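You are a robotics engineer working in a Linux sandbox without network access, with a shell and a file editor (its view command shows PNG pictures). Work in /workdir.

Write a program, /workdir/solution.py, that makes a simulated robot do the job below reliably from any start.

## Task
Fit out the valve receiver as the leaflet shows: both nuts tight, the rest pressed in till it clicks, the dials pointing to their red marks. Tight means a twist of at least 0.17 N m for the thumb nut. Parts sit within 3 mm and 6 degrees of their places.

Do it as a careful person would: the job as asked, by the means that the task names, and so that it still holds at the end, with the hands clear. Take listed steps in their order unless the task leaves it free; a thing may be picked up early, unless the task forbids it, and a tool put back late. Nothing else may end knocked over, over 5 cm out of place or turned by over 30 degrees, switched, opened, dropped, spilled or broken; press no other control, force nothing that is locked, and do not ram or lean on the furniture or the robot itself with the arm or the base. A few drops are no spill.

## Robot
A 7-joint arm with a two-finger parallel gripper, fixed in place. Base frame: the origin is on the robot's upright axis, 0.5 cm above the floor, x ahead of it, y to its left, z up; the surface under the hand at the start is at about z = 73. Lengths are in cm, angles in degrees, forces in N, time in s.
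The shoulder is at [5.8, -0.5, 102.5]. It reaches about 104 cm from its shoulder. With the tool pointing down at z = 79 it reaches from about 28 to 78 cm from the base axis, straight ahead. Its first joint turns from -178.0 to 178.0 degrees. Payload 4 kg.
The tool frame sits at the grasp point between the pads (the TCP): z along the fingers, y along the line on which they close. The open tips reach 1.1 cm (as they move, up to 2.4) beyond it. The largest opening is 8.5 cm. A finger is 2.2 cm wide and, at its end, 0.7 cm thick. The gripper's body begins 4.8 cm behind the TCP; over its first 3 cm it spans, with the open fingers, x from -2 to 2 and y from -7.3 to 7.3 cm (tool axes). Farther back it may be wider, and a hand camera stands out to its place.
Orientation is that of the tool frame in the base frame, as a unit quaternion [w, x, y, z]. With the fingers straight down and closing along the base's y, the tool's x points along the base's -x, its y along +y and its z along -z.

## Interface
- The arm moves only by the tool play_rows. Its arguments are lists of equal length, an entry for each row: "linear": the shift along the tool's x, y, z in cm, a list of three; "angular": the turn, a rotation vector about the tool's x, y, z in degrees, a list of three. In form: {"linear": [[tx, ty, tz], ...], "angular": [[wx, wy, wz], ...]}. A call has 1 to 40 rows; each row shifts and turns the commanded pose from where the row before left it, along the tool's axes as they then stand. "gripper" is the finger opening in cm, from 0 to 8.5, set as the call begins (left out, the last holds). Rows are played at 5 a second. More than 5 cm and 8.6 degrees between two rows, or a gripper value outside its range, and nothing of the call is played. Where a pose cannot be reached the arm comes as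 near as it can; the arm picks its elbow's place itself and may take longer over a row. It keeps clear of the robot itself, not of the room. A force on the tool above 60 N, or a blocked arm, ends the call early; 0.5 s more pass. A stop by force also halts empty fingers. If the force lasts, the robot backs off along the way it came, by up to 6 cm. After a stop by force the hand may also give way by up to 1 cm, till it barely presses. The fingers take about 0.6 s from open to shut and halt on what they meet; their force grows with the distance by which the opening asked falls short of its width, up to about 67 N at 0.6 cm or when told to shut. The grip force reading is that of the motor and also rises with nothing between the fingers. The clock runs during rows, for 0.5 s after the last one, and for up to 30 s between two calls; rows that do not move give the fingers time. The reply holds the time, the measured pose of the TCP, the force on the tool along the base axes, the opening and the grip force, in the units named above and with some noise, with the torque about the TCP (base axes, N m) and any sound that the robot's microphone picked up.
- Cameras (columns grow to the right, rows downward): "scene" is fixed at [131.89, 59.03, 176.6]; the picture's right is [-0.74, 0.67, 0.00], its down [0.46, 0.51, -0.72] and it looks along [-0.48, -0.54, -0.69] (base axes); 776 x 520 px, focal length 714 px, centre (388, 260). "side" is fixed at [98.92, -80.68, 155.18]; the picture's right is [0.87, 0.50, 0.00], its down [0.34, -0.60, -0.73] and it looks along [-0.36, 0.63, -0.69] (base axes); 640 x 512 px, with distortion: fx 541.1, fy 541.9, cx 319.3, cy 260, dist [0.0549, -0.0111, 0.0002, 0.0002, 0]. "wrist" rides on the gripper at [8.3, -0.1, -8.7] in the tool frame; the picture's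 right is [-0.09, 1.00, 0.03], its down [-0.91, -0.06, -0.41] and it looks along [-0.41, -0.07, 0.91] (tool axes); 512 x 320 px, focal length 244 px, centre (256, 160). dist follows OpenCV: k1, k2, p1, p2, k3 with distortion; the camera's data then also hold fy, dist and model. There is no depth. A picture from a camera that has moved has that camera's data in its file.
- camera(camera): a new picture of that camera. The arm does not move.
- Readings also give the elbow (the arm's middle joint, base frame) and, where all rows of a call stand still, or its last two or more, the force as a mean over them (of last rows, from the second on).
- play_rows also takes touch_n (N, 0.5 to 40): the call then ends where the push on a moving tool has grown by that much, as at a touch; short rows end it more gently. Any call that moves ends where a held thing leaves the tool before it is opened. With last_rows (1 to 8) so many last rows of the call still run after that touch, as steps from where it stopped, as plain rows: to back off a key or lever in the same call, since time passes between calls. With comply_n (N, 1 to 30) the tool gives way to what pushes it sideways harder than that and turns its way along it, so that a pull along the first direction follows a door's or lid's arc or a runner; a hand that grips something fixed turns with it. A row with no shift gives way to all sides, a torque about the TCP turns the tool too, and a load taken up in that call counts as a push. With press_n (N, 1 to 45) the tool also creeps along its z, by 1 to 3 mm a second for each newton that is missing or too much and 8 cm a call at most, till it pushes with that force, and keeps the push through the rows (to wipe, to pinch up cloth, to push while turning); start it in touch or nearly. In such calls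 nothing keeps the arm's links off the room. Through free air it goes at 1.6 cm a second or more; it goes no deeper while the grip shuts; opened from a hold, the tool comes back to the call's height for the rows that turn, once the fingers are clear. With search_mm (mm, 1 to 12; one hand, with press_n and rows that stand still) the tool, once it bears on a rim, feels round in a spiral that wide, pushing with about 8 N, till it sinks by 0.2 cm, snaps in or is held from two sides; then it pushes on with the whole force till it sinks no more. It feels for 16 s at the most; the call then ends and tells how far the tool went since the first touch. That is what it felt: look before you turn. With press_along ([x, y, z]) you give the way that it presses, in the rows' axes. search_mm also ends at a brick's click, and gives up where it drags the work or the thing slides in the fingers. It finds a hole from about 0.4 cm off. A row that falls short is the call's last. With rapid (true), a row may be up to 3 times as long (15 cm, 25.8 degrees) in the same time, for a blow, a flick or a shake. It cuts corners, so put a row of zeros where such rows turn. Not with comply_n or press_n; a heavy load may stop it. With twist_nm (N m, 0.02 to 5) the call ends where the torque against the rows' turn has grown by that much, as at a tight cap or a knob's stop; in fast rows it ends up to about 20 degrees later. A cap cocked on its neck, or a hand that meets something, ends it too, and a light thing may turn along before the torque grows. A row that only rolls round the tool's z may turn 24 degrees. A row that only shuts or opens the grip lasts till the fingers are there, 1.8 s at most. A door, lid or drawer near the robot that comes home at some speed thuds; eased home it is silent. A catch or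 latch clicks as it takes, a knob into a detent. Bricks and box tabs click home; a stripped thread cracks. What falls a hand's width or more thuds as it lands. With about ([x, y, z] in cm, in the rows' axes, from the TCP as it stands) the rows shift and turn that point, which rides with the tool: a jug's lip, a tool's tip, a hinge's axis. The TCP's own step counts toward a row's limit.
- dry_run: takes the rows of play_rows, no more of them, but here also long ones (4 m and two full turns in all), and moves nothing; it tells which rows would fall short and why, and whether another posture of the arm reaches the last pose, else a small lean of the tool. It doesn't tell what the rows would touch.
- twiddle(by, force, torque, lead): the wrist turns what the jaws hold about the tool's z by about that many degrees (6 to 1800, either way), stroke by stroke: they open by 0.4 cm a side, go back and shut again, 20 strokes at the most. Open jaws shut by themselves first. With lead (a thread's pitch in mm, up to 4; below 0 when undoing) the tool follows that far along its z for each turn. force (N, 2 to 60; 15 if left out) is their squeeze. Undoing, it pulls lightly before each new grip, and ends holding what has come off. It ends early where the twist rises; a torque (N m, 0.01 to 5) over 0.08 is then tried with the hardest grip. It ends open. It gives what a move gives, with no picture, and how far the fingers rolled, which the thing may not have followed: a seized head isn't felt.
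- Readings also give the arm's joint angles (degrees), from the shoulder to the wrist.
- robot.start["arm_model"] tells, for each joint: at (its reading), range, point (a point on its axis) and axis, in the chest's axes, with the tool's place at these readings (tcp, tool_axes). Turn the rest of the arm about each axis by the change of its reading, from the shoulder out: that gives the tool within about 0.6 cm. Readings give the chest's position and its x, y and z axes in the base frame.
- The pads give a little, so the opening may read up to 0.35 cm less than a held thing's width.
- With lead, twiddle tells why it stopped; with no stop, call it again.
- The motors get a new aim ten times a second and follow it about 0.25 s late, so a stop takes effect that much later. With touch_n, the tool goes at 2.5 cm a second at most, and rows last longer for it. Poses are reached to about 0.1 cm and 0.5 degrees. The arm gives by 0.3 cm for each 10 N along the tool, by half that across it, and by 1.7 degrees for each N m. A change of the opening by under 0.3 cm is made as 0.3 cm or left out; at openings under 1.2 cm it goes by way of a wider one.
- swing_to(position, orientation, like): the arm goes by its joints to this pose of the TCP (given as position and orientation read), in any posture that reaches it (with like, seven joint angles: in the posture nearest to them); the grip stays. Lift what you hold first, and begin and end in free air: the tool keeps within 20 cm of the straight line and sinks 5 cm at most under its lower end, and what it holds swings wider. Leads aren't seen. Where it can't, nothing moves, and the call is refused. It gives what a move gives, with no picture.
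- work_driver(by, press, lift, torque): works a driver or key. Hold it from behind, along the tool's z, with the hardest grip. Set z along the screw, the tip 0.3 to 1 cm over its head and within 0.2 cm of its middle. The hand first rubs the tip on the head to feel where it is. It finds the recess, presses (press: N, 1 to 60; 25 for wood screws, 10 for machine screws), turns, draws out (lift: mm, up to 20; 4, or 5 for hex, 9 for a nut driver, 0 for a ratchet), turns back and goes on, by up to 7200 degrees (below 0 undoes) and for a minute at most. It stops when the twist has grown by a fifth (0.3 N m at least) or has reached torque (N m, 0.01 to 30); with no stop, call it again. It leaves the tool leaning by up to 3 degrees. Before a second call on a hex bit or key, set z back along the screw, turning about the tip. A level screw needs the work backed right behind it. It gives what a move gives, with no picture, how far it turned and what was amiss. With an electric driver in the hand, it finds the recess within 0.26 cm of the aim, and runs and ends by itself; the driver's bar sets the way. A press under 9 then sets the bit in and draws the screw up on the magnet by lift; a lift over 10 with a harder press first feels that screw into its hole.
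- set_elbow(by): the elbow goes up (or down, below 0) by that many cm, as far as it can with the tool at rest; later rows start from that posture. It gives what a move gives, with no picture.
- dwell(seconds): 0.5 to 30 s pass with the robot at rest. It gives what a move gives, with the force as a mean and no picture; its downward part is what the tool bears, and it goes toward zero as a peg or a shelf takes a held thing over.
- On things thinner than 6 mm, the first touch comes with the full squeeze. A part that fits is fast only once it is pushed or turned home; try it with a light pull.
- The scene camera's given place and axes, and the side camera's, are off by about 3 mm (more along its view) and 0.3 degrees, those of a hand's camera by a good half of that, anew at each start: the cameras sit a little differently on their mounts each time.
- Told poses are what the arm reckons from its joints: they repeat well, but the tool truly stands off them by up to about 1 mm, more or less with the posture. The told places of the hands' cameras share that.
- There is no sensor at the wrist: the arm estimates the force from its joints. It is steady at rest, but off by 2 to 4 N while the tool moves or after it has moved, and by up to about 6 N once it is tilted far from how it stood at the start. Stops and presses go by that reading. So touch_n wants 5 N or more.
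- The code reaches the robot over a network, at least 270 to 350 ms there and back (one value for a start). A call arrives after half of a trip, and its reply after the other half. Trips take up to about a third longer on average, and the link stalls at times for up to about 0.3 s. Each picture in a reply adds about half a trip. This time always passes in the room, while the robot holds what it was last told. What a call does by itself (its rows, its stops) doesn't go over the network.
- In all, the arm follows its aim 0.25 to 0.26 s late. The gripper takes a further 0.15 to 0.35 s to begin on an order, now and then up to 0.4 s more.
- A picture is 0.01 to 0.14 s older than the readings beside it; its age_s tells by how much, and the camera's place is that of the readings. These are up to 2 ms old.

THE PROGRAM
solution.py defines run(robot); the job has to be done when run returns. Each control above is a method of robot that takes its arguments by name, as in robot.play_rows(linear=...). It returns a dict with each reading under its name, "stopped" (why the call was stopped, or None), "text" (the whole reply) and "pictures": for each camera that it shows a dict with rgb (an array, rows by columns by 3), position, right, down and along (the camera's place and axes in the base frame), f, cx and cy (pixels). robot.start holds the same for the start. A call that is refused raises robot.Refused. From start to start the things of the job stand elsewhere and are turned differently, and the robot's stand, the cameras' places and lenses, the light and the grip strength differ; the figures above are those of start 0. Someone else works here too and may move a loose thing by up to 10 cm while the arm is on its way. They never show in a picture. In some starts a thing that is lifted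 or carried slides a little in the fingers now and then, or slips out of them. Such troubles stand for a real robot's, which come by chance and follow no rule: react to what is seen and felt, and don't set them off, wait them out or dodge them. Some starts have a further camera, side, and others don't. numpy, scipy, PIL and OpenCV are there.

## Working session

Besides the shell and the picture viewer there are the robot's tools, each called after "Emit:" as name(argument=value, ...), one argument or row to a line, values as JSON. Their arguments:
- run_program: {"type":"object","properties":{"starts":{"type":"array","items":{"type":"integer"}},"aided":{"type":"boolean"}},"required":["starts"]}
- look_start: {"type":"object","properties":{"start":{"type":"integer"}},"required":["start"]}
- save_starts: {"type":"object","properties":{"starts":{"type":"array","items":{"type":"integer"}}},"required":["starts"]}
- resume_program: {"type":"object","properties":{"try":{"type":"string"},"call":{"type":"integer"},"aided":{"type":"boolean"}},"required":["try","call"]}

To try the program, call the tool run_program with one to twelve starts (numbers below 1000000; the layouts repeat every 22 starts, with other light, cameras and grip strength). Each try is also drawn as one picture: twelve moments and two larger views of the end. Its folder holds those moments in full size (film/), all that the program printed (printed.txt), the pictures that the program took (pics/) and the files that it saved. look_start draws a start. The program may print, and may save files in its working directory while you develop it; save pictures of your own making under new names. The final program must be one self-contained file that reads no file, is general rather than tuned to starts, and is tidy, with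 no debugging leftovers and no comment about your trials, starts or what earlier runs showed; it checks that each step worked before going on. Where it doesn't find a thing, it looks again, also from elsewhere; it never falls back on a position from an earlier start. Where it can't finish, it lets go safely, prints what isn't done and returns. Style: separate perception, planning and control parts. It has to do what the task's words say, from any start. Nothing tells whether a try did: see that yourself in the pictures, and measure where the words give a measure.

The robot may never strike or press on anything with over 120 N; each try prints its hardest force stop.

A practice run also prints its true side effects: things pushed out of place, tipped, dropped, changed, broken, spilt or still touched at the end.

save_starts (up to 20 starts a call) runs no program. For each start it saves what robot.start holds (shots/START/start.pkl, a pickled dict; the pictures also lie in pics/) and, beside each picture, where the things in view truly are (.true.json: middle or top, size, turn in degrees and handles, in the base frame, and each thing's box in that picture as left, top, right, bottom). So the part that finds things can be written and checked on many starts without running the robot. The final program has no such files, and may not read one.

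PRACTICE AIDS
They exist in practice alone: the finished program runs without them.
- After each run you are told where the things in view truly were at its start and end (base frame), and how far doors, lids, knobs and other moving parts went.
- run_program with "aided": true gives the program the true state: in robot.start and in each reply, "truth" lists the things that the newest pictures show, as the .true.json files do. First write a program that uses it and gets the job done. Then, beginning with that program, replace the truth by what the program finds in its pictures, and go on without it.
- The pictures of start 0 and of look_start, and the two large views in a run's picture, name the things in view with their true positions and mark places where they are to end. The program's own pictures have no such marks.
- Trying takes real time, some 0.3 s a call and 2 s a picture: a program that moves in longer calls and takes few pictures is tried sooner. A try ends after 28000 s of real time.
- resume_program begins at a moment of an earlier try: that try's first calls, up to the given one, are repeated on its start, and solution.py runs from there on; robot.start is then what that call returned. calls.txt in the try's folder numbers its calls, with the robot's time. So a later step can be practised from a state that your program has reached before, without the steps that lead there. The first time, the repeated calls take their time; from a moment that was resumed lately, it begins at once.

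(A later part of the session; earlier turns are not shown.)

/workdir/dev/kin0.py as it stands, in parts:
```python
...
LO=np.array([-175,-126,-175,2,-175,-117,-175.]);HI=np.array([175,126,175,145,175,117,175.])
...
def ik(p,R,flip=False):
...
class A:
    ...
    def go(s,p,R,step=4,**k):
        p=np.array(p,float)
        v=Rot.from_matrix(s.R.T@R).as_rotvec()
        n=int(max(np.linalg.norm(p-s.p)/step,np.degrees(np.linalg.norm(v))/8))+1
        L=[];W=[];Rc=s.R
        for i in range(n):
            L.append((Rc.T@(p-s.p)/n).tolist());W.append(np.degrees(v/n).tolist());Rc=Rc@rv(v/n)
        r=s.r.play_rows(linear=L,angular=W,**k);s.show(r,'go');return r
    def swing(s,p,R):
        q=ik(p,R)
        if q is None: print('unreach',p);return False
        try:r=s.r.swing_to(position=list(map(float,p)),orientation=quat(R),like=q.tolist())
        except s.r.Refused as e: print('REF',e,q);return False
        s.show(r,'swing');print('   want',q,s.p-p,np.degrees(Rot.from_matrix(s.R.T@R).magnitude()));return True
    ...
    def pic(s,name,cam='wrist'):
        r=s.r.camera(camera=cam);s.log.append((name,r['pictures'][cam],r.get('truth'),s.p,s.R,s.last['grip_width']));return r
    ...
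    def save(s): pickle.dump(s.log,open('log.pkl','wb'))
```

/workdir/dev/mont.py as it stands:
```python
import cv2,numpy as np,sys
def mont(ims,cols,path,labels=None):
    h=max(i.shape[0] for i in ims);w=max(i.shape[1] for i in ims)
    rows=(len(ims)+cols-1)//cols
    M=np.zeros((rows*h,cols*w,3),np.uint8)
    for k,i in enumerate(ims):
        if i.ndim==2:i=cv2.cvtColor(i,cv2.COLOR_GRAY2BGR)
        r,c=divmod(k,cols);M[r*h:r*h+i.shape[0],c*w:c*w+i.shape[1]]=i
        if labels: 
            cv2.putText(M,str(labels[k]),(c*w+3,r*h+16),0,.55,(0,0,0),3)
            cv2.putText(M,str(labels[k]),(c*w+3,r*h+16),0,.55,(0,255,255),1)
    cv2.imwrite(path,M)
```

View /workdir/tmp/leaf.png

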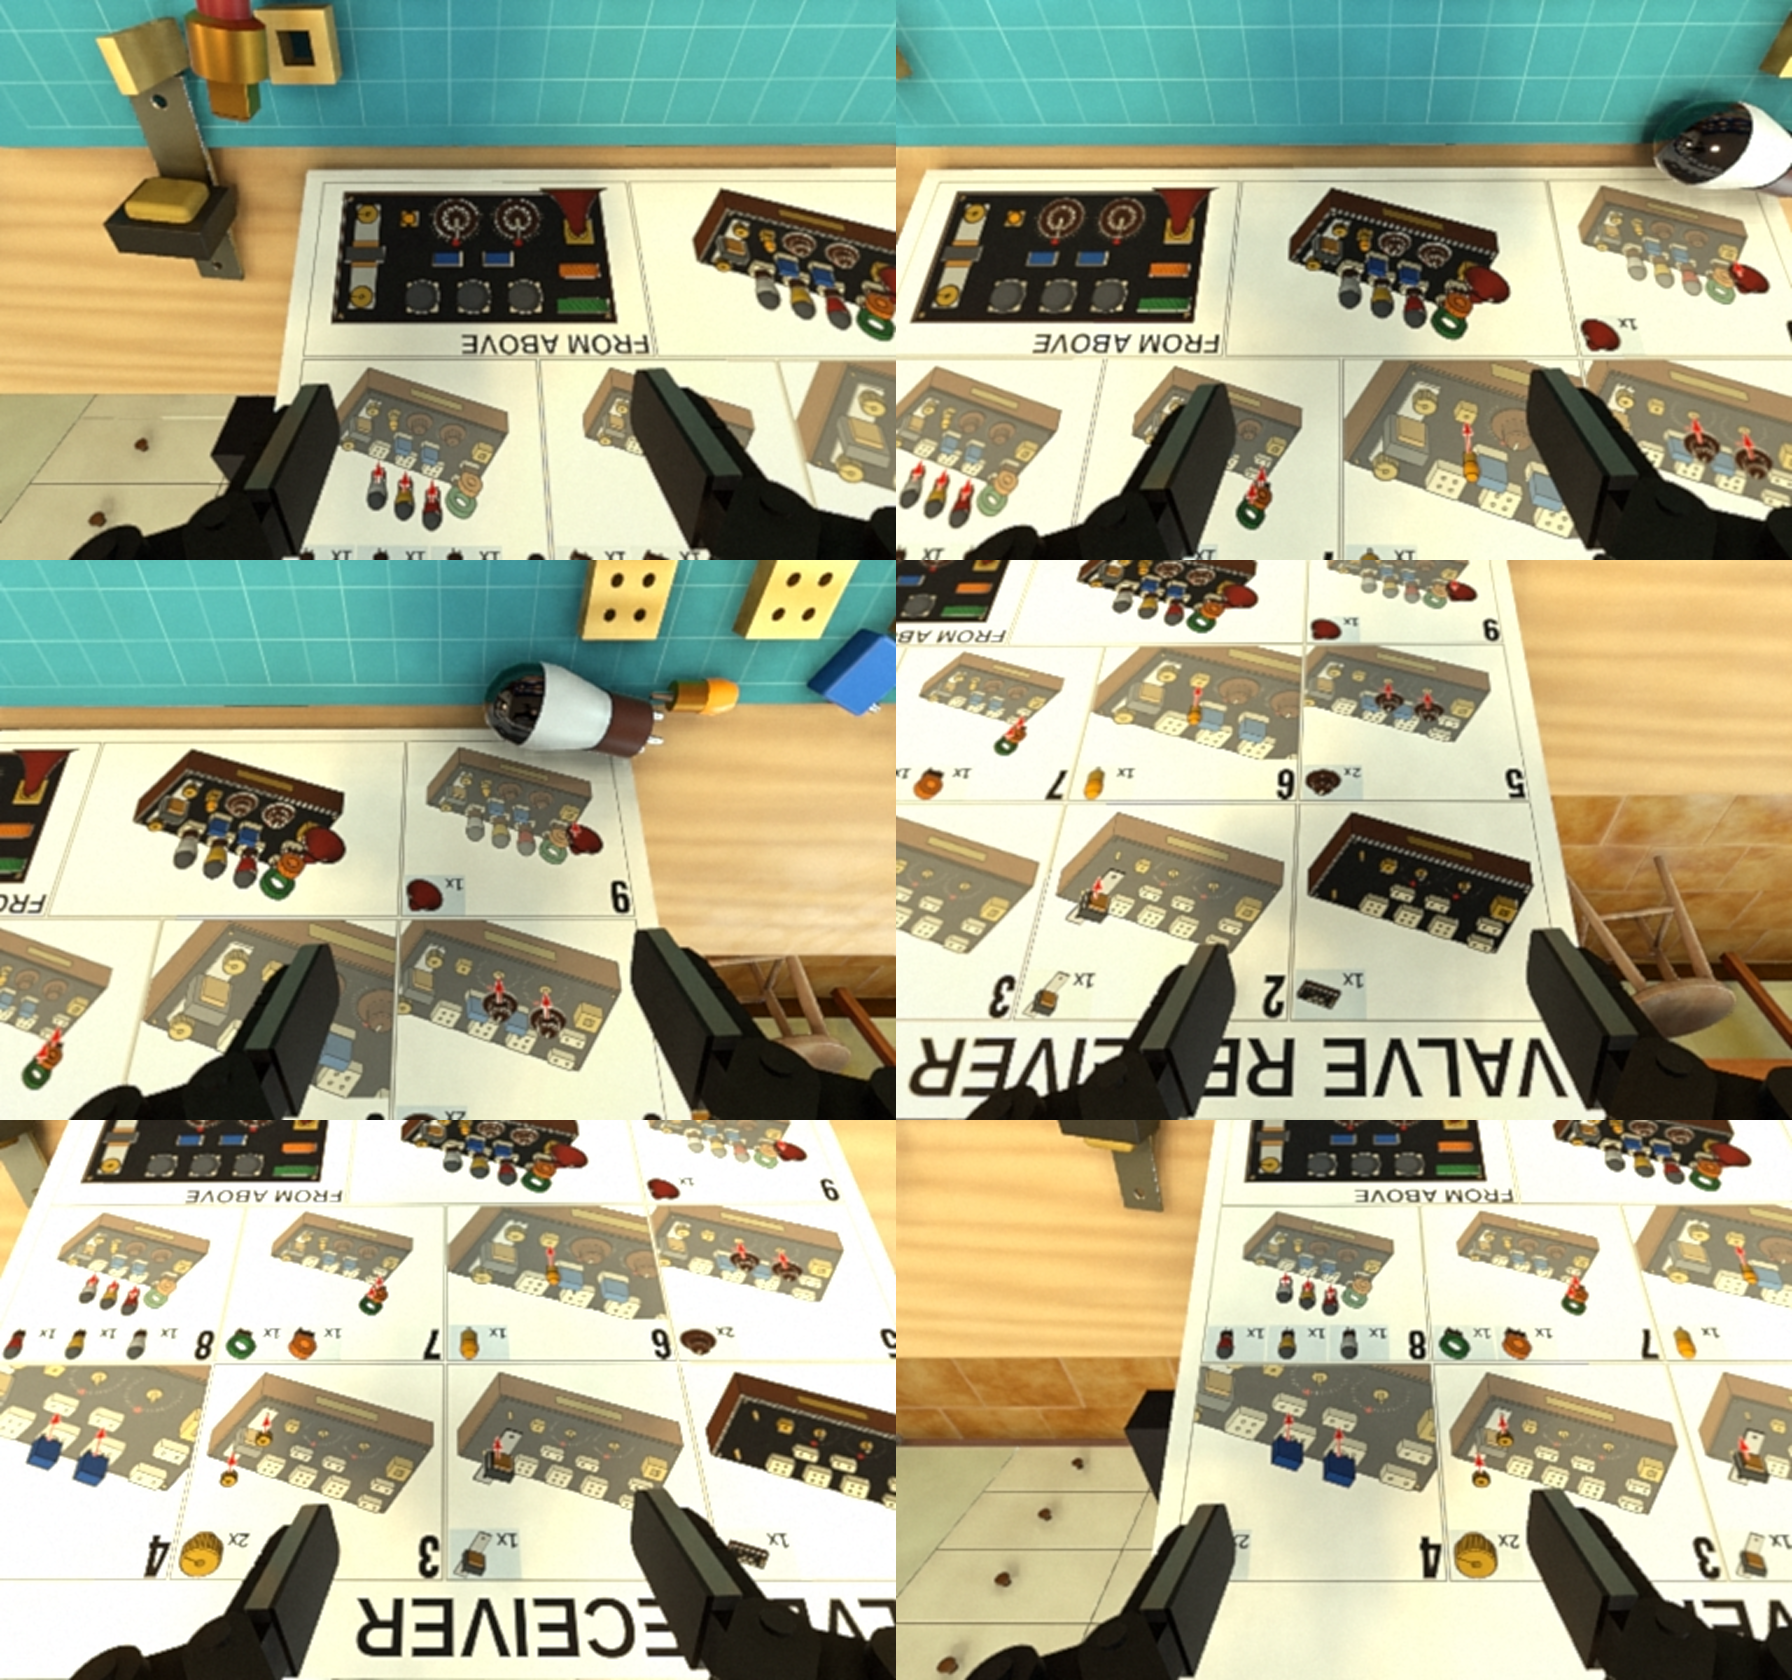

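View /workdir/tmp/cab.png

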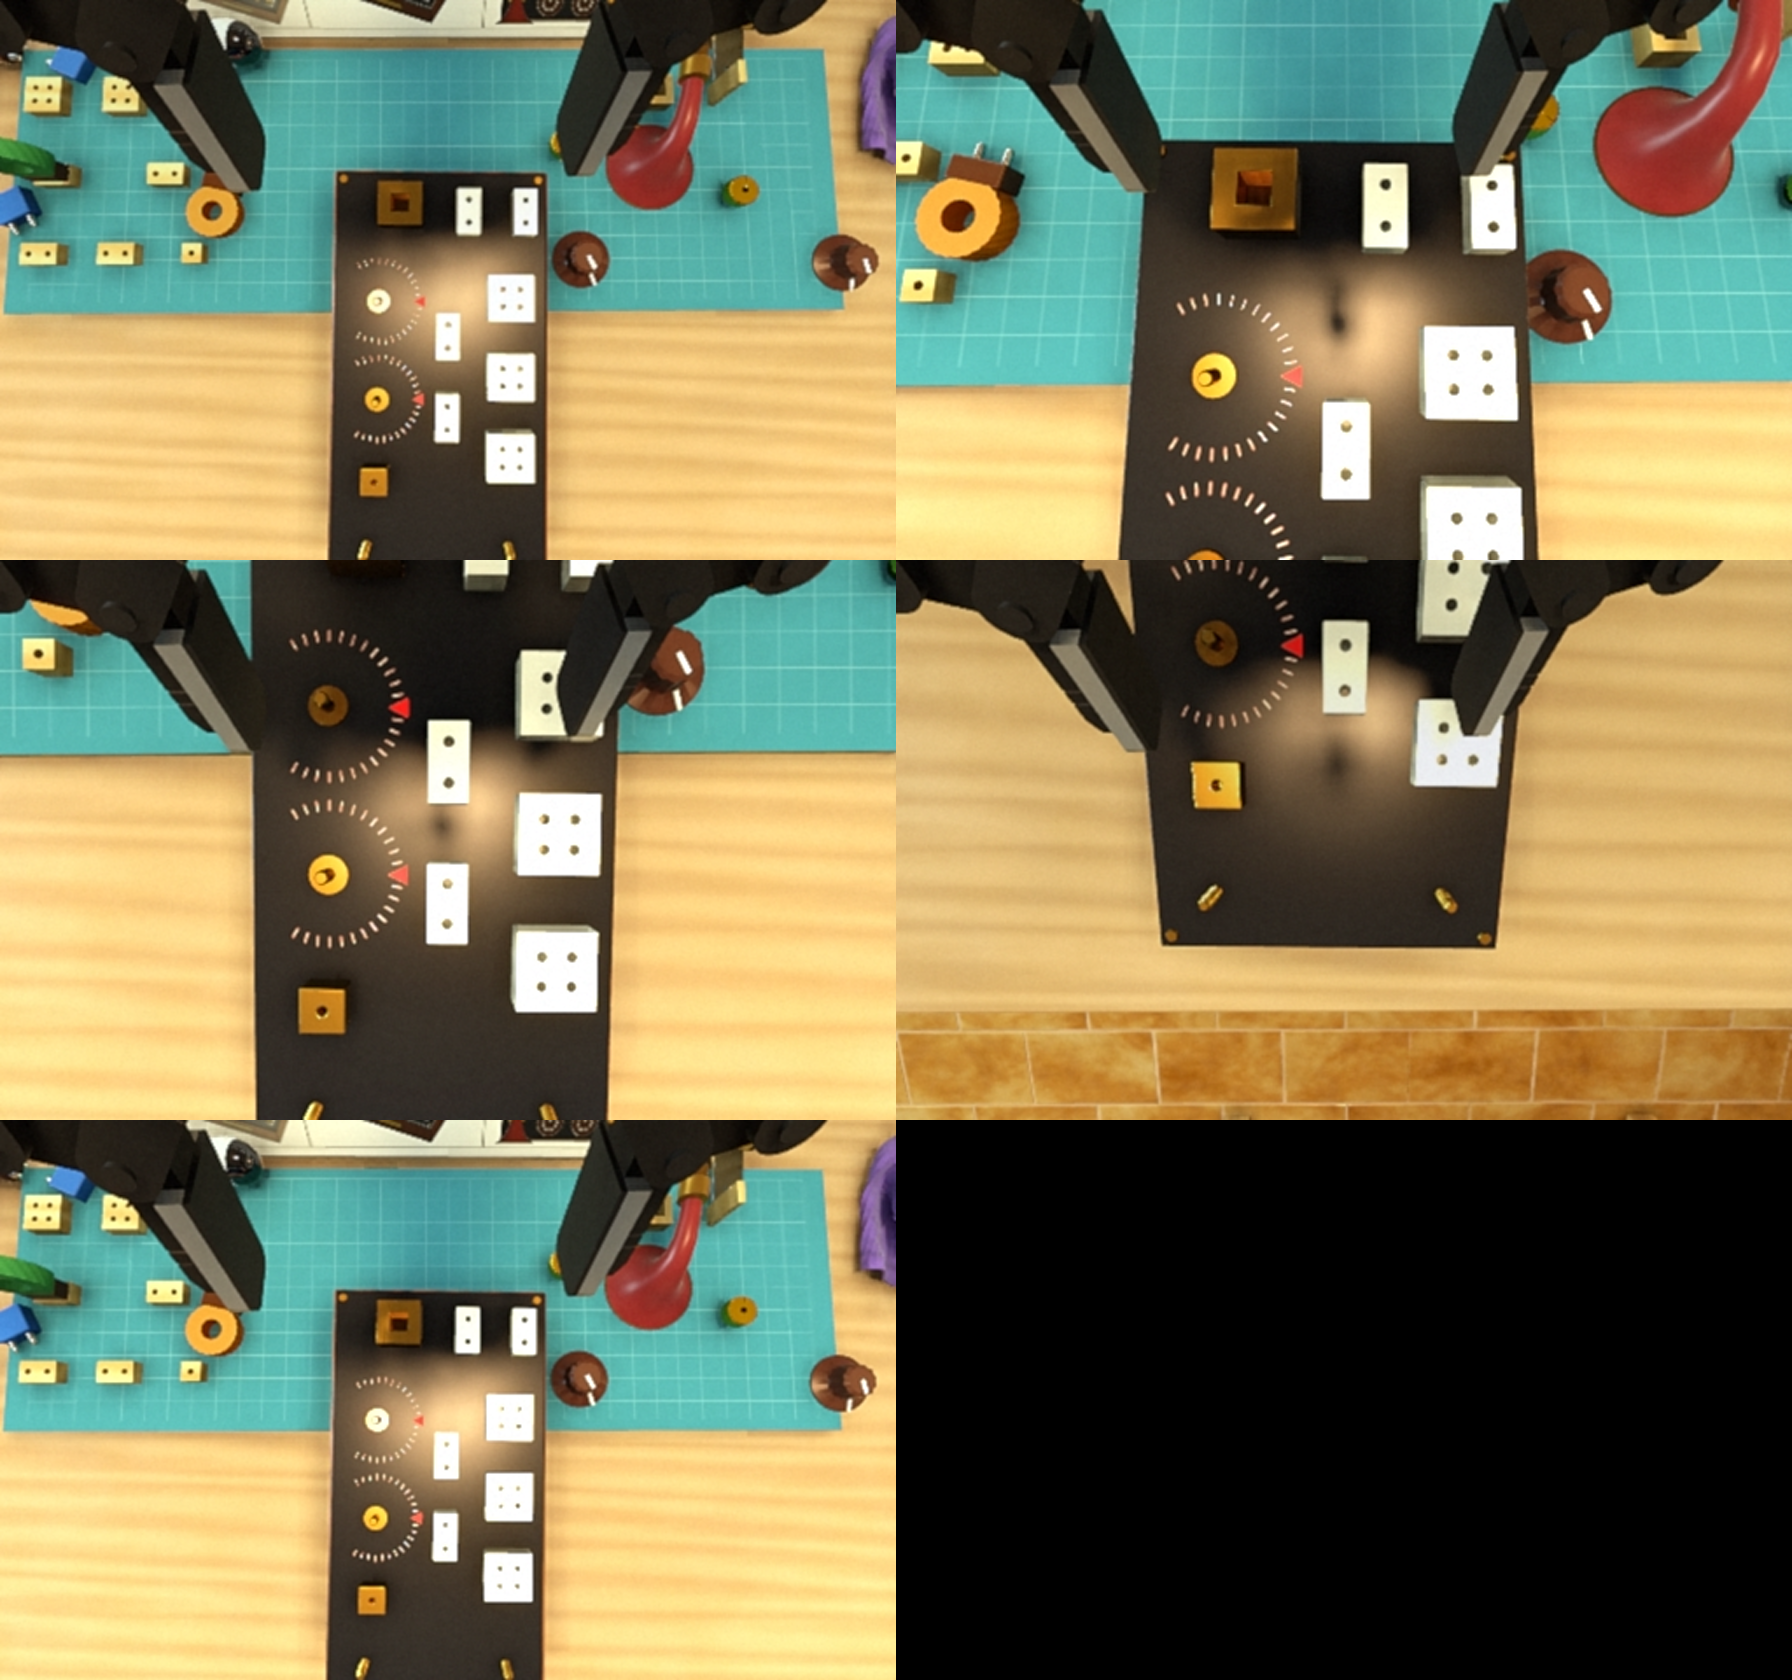

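View /workdir/tmp/parts.png

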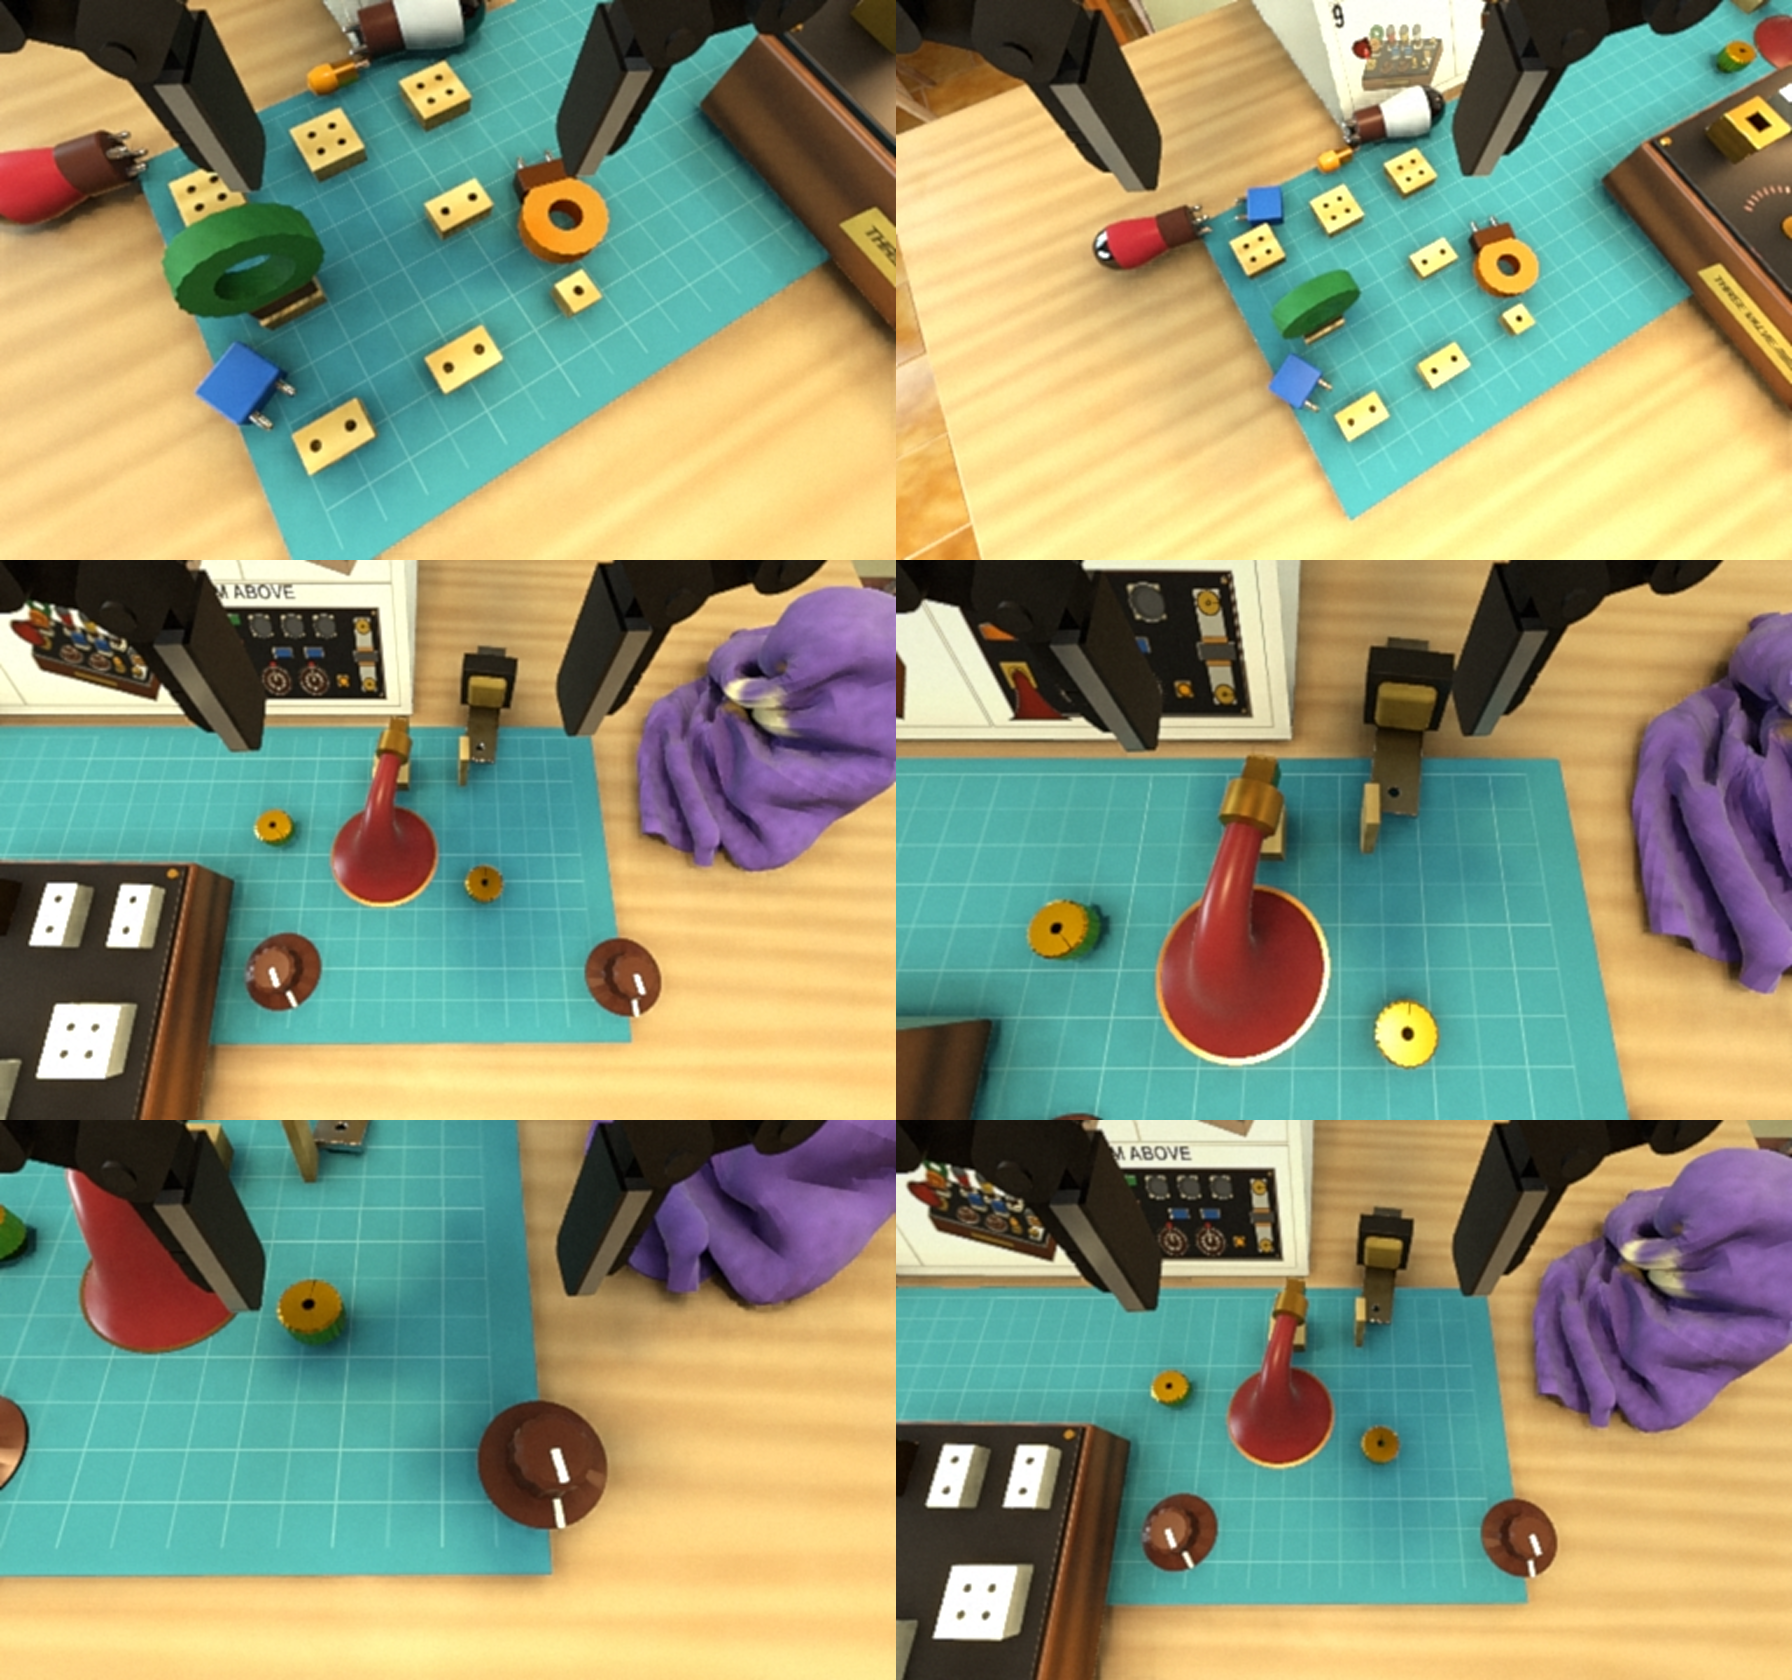

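```bash
cd /workdir
cat > /tmp/a.py <<'E'
import pickle,os,json,numpy as np
L=pickle.load(open('runs/004_start0/log.pkl','rb'))
for l in L:
    print([(t['centre'],t['yaw'],t['tilt']) for t in l[2] if t['name']=='gold valve'],end='')
print()
S=sorted(int(s) for s in os.listdir('shots'))
names=set()
for s in S:
    if s in (22,23):continue
    T={}
    for c in('scene','side','wrist'):
        for t in json.load(open(f'shots/{s}/pics/000_{c}.true.json'))['things']:T[(t['name'],tuple(t['centre']))]=t;names.add(t['name'])
    print(s,' '.join('%s:%d/%d'%(''.join(w[:2] for w in k[0].split()),t['tilt'],np.hypot(k[1][0]-6,k[1][1])) for k,t in sorted(T.items()) if 'tilt' in t and 'leaf' not in k[0]))
print(names)
E
python3 /tmp/a.py; cat > /tmp/b.py <<'E'
import sys;sys.path.insert(0,'dev')
from mont import *
C=[(14,220,0),(12,570,0),(18,570,130),(2,0,30),(29,0,0),(10,330,20)]
mont([cv2.resize(cv2.imread(f'shots/{s}/pics/000_scene.png')[y:y+215,x:x+200],None,fx=2,fy=2,interpolation=cv2.INTER_CUBIC) for s,x,y in C],3,'tmp/a.png')
E
python3 /tmp/b.py
```

```text
[([70.2, -61.4, 74.6], -169.0, 85)][([70.0, -62.4, 74.6], -169.0, 85)][([69.9, -63.2, 74.6], -169.0, 85)][([69.7, -64.0, 74.6], -169.0, 85)][([69.4, -65.3, 74.6], -169.0, 85)][([69.1, -66.6, 74.6], -169.0, 85)][([69.0, -67.2, 74.6], -168.0, 85)][([69.0, -67.2, 74.6], -168.0, 85)][([69.0, -67.2, 74.6], -168.0, 85)][([69.0, -67.2, 74.6], -168.0, 85)][([69.0, -67.2, 74.6], -168.0, 85)][([69.0, -67.2, 74.6], -168.0, 85)][([69.0, -67.2, 74.6], -168.0, 85)][([69.0, -67.2, 74.6], -168.0, 85)][([69.0, -67.2, 74.6], -168.0, 85)][([69.0, -67.2, 74.6], -168.0, 85)][([69.0, -67.2, 74.6], -168.0, 85)][([69.0, -67.2, 74.6], -168.0, 85)][([69.0, -67.2, 74.6], -168.0, 85)][([69.0, -67.2, 74.6], -168.0, 85)]
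0 gova:85/82 grtuco:0/67 irtr:5/38 loho:90/48 ortuco:91/61 pili:87/54 plco:90/60 plco:90/72 reca:2/67 reva:94/65 siva:83/50 thnu:0/48 thnu:0/53 tudi:0/57 tudi:0/62
1 gova:85/68 grtuco:0/54 irtr:0/59 loho:90/53 ortuco:91/61 pili:86/63 plco:90/58 plco:90/63 reca:0/55 reva:85/46 siva:85/44 thnu:0/47 thnu:0/63 tudi:0/66 tudi:12/74
2 gova:85/63 grtuco:0/63 irtr:0/42 loho:90/45 ortuco:87/61 pili:87/69 plco:90/66 plco:90/62 reca:2/65 reva:85/66 siva:0/50 thnu:0/53 thnu:0/70 tudi:0/60 tudi:0/61
3 gova:85/67 grtuco:0/68 irtr:0/49 loho:0/45 ortuco:91/70 pili:87/67 plco:90/60 plco:90/75 reca:0/62 reva:96/66 siva:0/55 thnu:0/29 thnu:0/65 tudi:0/61 tudi:14/64
4 gova:85/75 grtuco:0/65 irtr:0/57 loho:90/53 ortuco:79/66 pili:110/74 plco:90/71 plco:90/67 reca:2/69 reva:95/55 siva:0/54 thnu:0/46 thnu:0/58 tudi:0/74 tudi:0/66
5 gova:0/65 grtuco:0/74 irtr:0/49 loho:0/45 ortuco:91/72 pili:87/83 plco:110/69 plco:90/82 reca:0/64 reva:85/80 siva:85/64 thnu:0/52 thnu:0/53 tudi:0/57 tudi:0/60
6 gova:85/55 grtuco:0/63 irtr:0/63 loho:0/55 ortuco:91/66 pili:0/66 plco:90/51 plco:111/75 reca:0/61 reva:0/60 siva:0/53 thnu:0/64 thnu:0/50 tudi:0/77 tudi:0/68
8 gova:88/46 grtuco:0/62 irtr:0/67 loho:0/61 ortuco:96/75 pili:87/65 plco:90/55 plco:90/61 reca:0/62 reva:95/51 siva:83/71 thnu:0/57 thnu:0/51 tudi:0/78 tudi:0/73
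10 gova:96/63 grtuco:0/65 irtr:0/44 loho:0/44 ortuco:63/58 pili:87/60 plco:90/76 plco:90/74 reca:0/54 reva:85/69 siva:78/56 thnu:0/42 thnu:0/62 tudi:0/56 tudi:0/61
11 gova:83/67 grtuco:0/59 irtr:0/58 loho:90/56 ortuco:91/49 pili:87/61 plco:90/62 plco:110/73 reca:0/61 reva:85/60 siva:85/52 thnu:0/58 thnu:0/66 tudi:0/66 tudi:0/66
12 gova:85/44 grtuco:0/58 irtr:0/58 loho:86/49 ortuco:91/69 pili:87/55 plco:90/61 plco:116/70 reca:0/54 reva:85/50 siva:85/76 thnu:0/40 thnu:0/56 tudi:0/67 tudi:12/67
13 gova:85/56 grtuco:0/68 irtr:0/56 loho:0/55 ortuco:83/68 pili:87/75 plco:90/68 plco:113/77 reca:0/64 reva:0/63 siva:85/72 thnu:0/72 thnu:0/63 tudi:0/71 tudi:11/73
14 gova:85/76 grtuco:0/67 irtr:0/73 loho:0/72 ortuco:91/61 pili:87/58 plco:90/56 plco:90/54 reca:0/58 reva:85/70 siva:85/70 teprbo:0/62 thnu:90/59 thnu:0/69 tudi:0/59 tudi:0/71
15 gova:0/61 grtuco:0/70 irtr:0/57 loho:0/51 ortuco:91/65 pili:87/78 plco:90/70 plco:90/77 reca:0/62 reva:85/61 siva:0/58 thnu:0/67 thnu:0/67 tudi:0/68 tudi:0/64
16 gova:0/57 grtuco:0/65 irtr:0/54 loho:0/47 ortuco:0/71 pili:87/66 plco:96/54 plco:90/69 reca:2/67 reva:85/58 siva:88/67 thnu:0/52 thnu:0/55 tudi:0/66 tudi:0/62
17 gova:0/59 grtuco:0/67 irtr:0/43 loho:0/43 ortuco:91/64 pili:87/77 plco:90/65 plco:90/76 reca:3/63 reva:85/68 siva:97/56 thnu:0/52 thnu:0/55 tudi:0/58 tudi:11/62
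18 gova:85/71 grtuco:0/67 irtr:0/48 loho:0/43 ortuco:91/63 pili:87/68 plco:95/64 plco:90/75 reca:0/59 reva:85/56 siva:0/54 thnu:0/50 thnu:0/62 tudi:0/59 tudi:0/59
19 gova:85/50 grtuco:0/65 irtr:0/54 loho:0/47 ortuco:82/69 pili:87/69 plco:90/57 plco:90/78 reca:0/61 reva:85/58 siva:94/73 thnu:0/42 thnu:0/64 tudi:0/58 tudi:14/66
20 gova:74/69 grtuco:0/54 irtr:0/65 loho:0/56 ortuco:100/46 pili:87/64 plco:90/50 plco:90/68 reca:2/71 reva:85/39 siva:85/43 thnu:0/58 thnu:0/63 tudi:0/77 tudi:0/68
29 gova:85/66 grtuco:0/76 irtr:0/60 loho:90/57 ortuco:81/63 pili:87/68 plco:90/73 plco:90/84 reca:3/47 reva:85/68 siva:85/94 thnu:0/66 thnu:0/70 tudi:0/48 tudi:0/48
31 gova:0/59 grtuco:0/67 irtr:0/62 loho:0/55 ortuco:80/54 pili:87/59 plco:90/66 plco:90/72 reca:0/67 reva:85/91 siva:85/52 thnu:0/66 thnu:0/62 tudi:10/73 tudi:0/68
{'teal project board', 'silver valve', 'red valve', 'orange tuning coil', 'receiver cabinet', 'loudspeaker horn', 'thumb nut', 'receiver leaflet', 'iron transformer', 'purple t-shirt', 'gold valve', 'tuning dial', 'plug-in condenser', 'green tuning coil', 'pilot light'}
```

View /workdir/tmp/a.png

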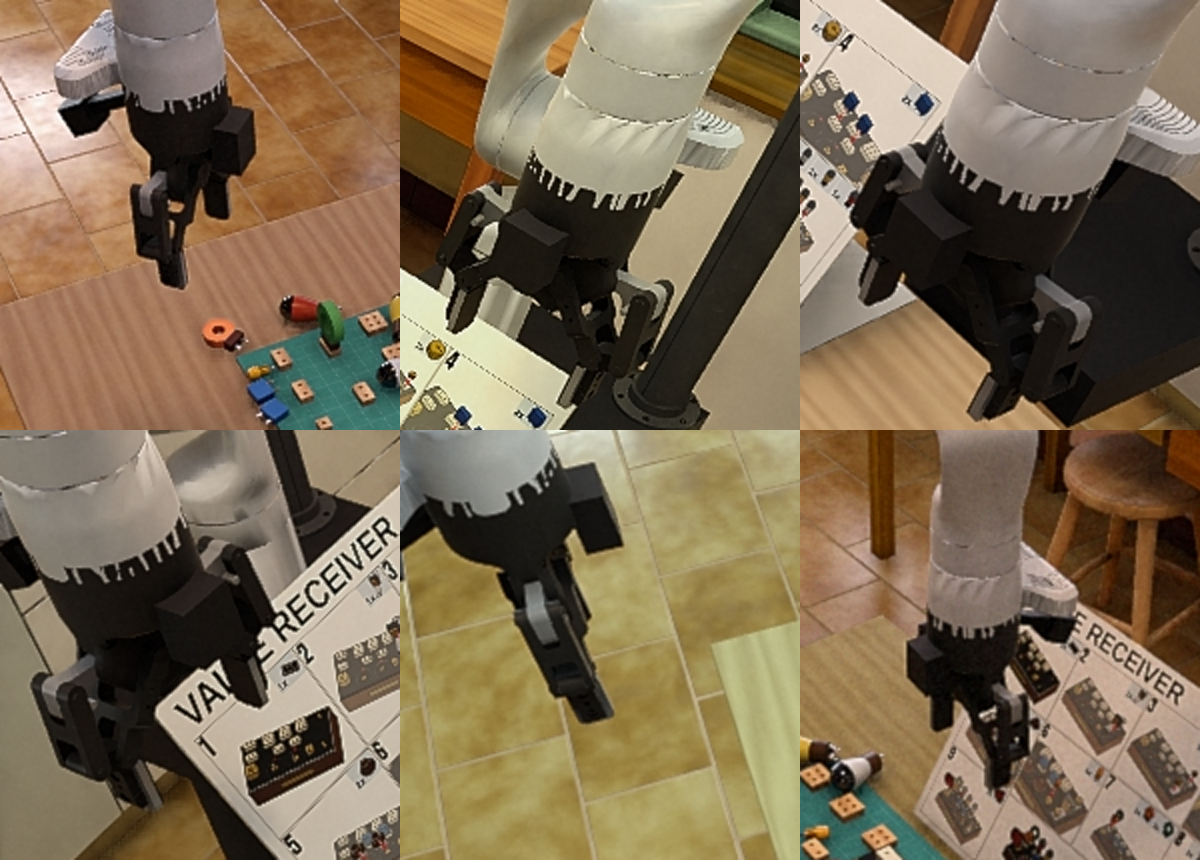

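```bash
cd /workdir; cat dev/kin0.py > solution.py; cat >> solution.py <<'E'
import cv2
def okq(q): return q is not None and (q>LO+3).all() and (q<HI-3).all() and q[3]>12
def camview(a,tgt,d,az,zen,roll):
    """camera at distance d from tgt, at azimuth az & zenith zen; tool x heading roll"""
    az,zen,roll=np.radians([az,zen,roll])
    al=-np.array([np.cos(az)*np.sin(zen),np.sin(az)*np.sin(zen),np.cos(zen)])
    h=-np.array([np.cos(roll),np.sin(roll),0]);dn=h-al*(h@al);dn/=np.linalg.norm(dn)
    C=np.c_[np.cross(dn,al),dn,al]
    u,_,v=np.linalg.svd(C@a.cR.T);R=u@v
    return np.array(tgt)-al*d-R@a.cp,R
def run(robot):
    a=A(robot)
    c=robot.start['pictures']['scene']
    hsv=cv2.cvtColor(c['rgb'],cv2.COLOR_RGB2HSV)
    m=((hsv[...,0]>70)&(hsv[...,0]<103)&(hsv[...,1]>80)&(hsv[...,2]>50)).astype(np.uint8)
    m=cv2.morphologyEx(m,cv2.MORPH_OPEN,np.ones((5,5)))
    v,u=np.nonzero(m);d=np.outer((u-c['cx'])/c['f'],c['right'])+np.outer((v-c['cy'])/c['f'],c['down'])+c['along']
    P=(c['position']+d*((74.3-c['position'][2])/d[:,2])[:,None])[:,:2]
    P=P[(np.linalg.norm(P-np.median(P,0),axis=1)<70)&(np.linalg.norm(P,axis=1)<100)&(P[:,0]>5)]
    (cx,cy),(w,h),an=cv2.minAreaRect(P.astype(np.float32));print(cx,cy,w,h,an)
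    if w<h:an+=90
    e=np.array([np.cos(np.radians(an)),np.sin(np.radians(an)),0]);M=np.array([cx,cy,74.3])
    if np.cross(M,e)[2]<0:e=-e
    def bearing(t):return np.degrees(np.arctan2(t[1],t[0]-6))
    def tryview(t,d,az,zen,roll,name,zmin=86):
        for k in range(8):
            n=np.array([np.cos(np.radians(az)),np.sin(np.radians(az))])*zen-k*5*np.array([np.cos(np.radians(bearing(t))),np.sin(np.radians(bearing(t)))])
            p,R=camview(a,t,d,np.degrees(np.arctan2(n[1],n[0])),np.linalg.norm(n),roll)
            p[2]=max(p[2],zmin)
            if okq(ik(p,R)):
                if a.swing(p,R):a.pic(name)
                return
        print('no view',name)
    a.go([a.p[0],a.p[1],112],a.R)
    for s in(-40,-24,-8,8,24,40):
        t=M+s*e;tryview(t,37,0,0,bearing(t),'survey',104)
        if s in(-40,40):
            a.pic('scene','scene')
    T=robot.start['truth']
    cab=[t for t in T if 'cabinet' in t['name']][0];t=np.array(cab['centre'])+[0,0,3];b=bearing(t)
    for az,zen,roll in((0,0,0),(90,22,70),(-90,22,-70),(0,18,0)):
        tryview(t,25,b+az,zen,b+roll,'cab',96)
    for t in sorted(T,key=lambda t:bearing(t['centre'])):
        if t['name'].split()[-1] in('cabinet','leaflet','t-shirt','board'):continue
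        p=np.array(t['centre']);b=bearing(p)
        if np.hypot(p[0]-6,p[1])<44:continue
        tryview(p,21,b+90,20,b+25,t['name'],89.5)
        tryview(p,21,b-90,20,b-25,t['name'],89.5)
    a.save()
E
```

```text
(no output)
```

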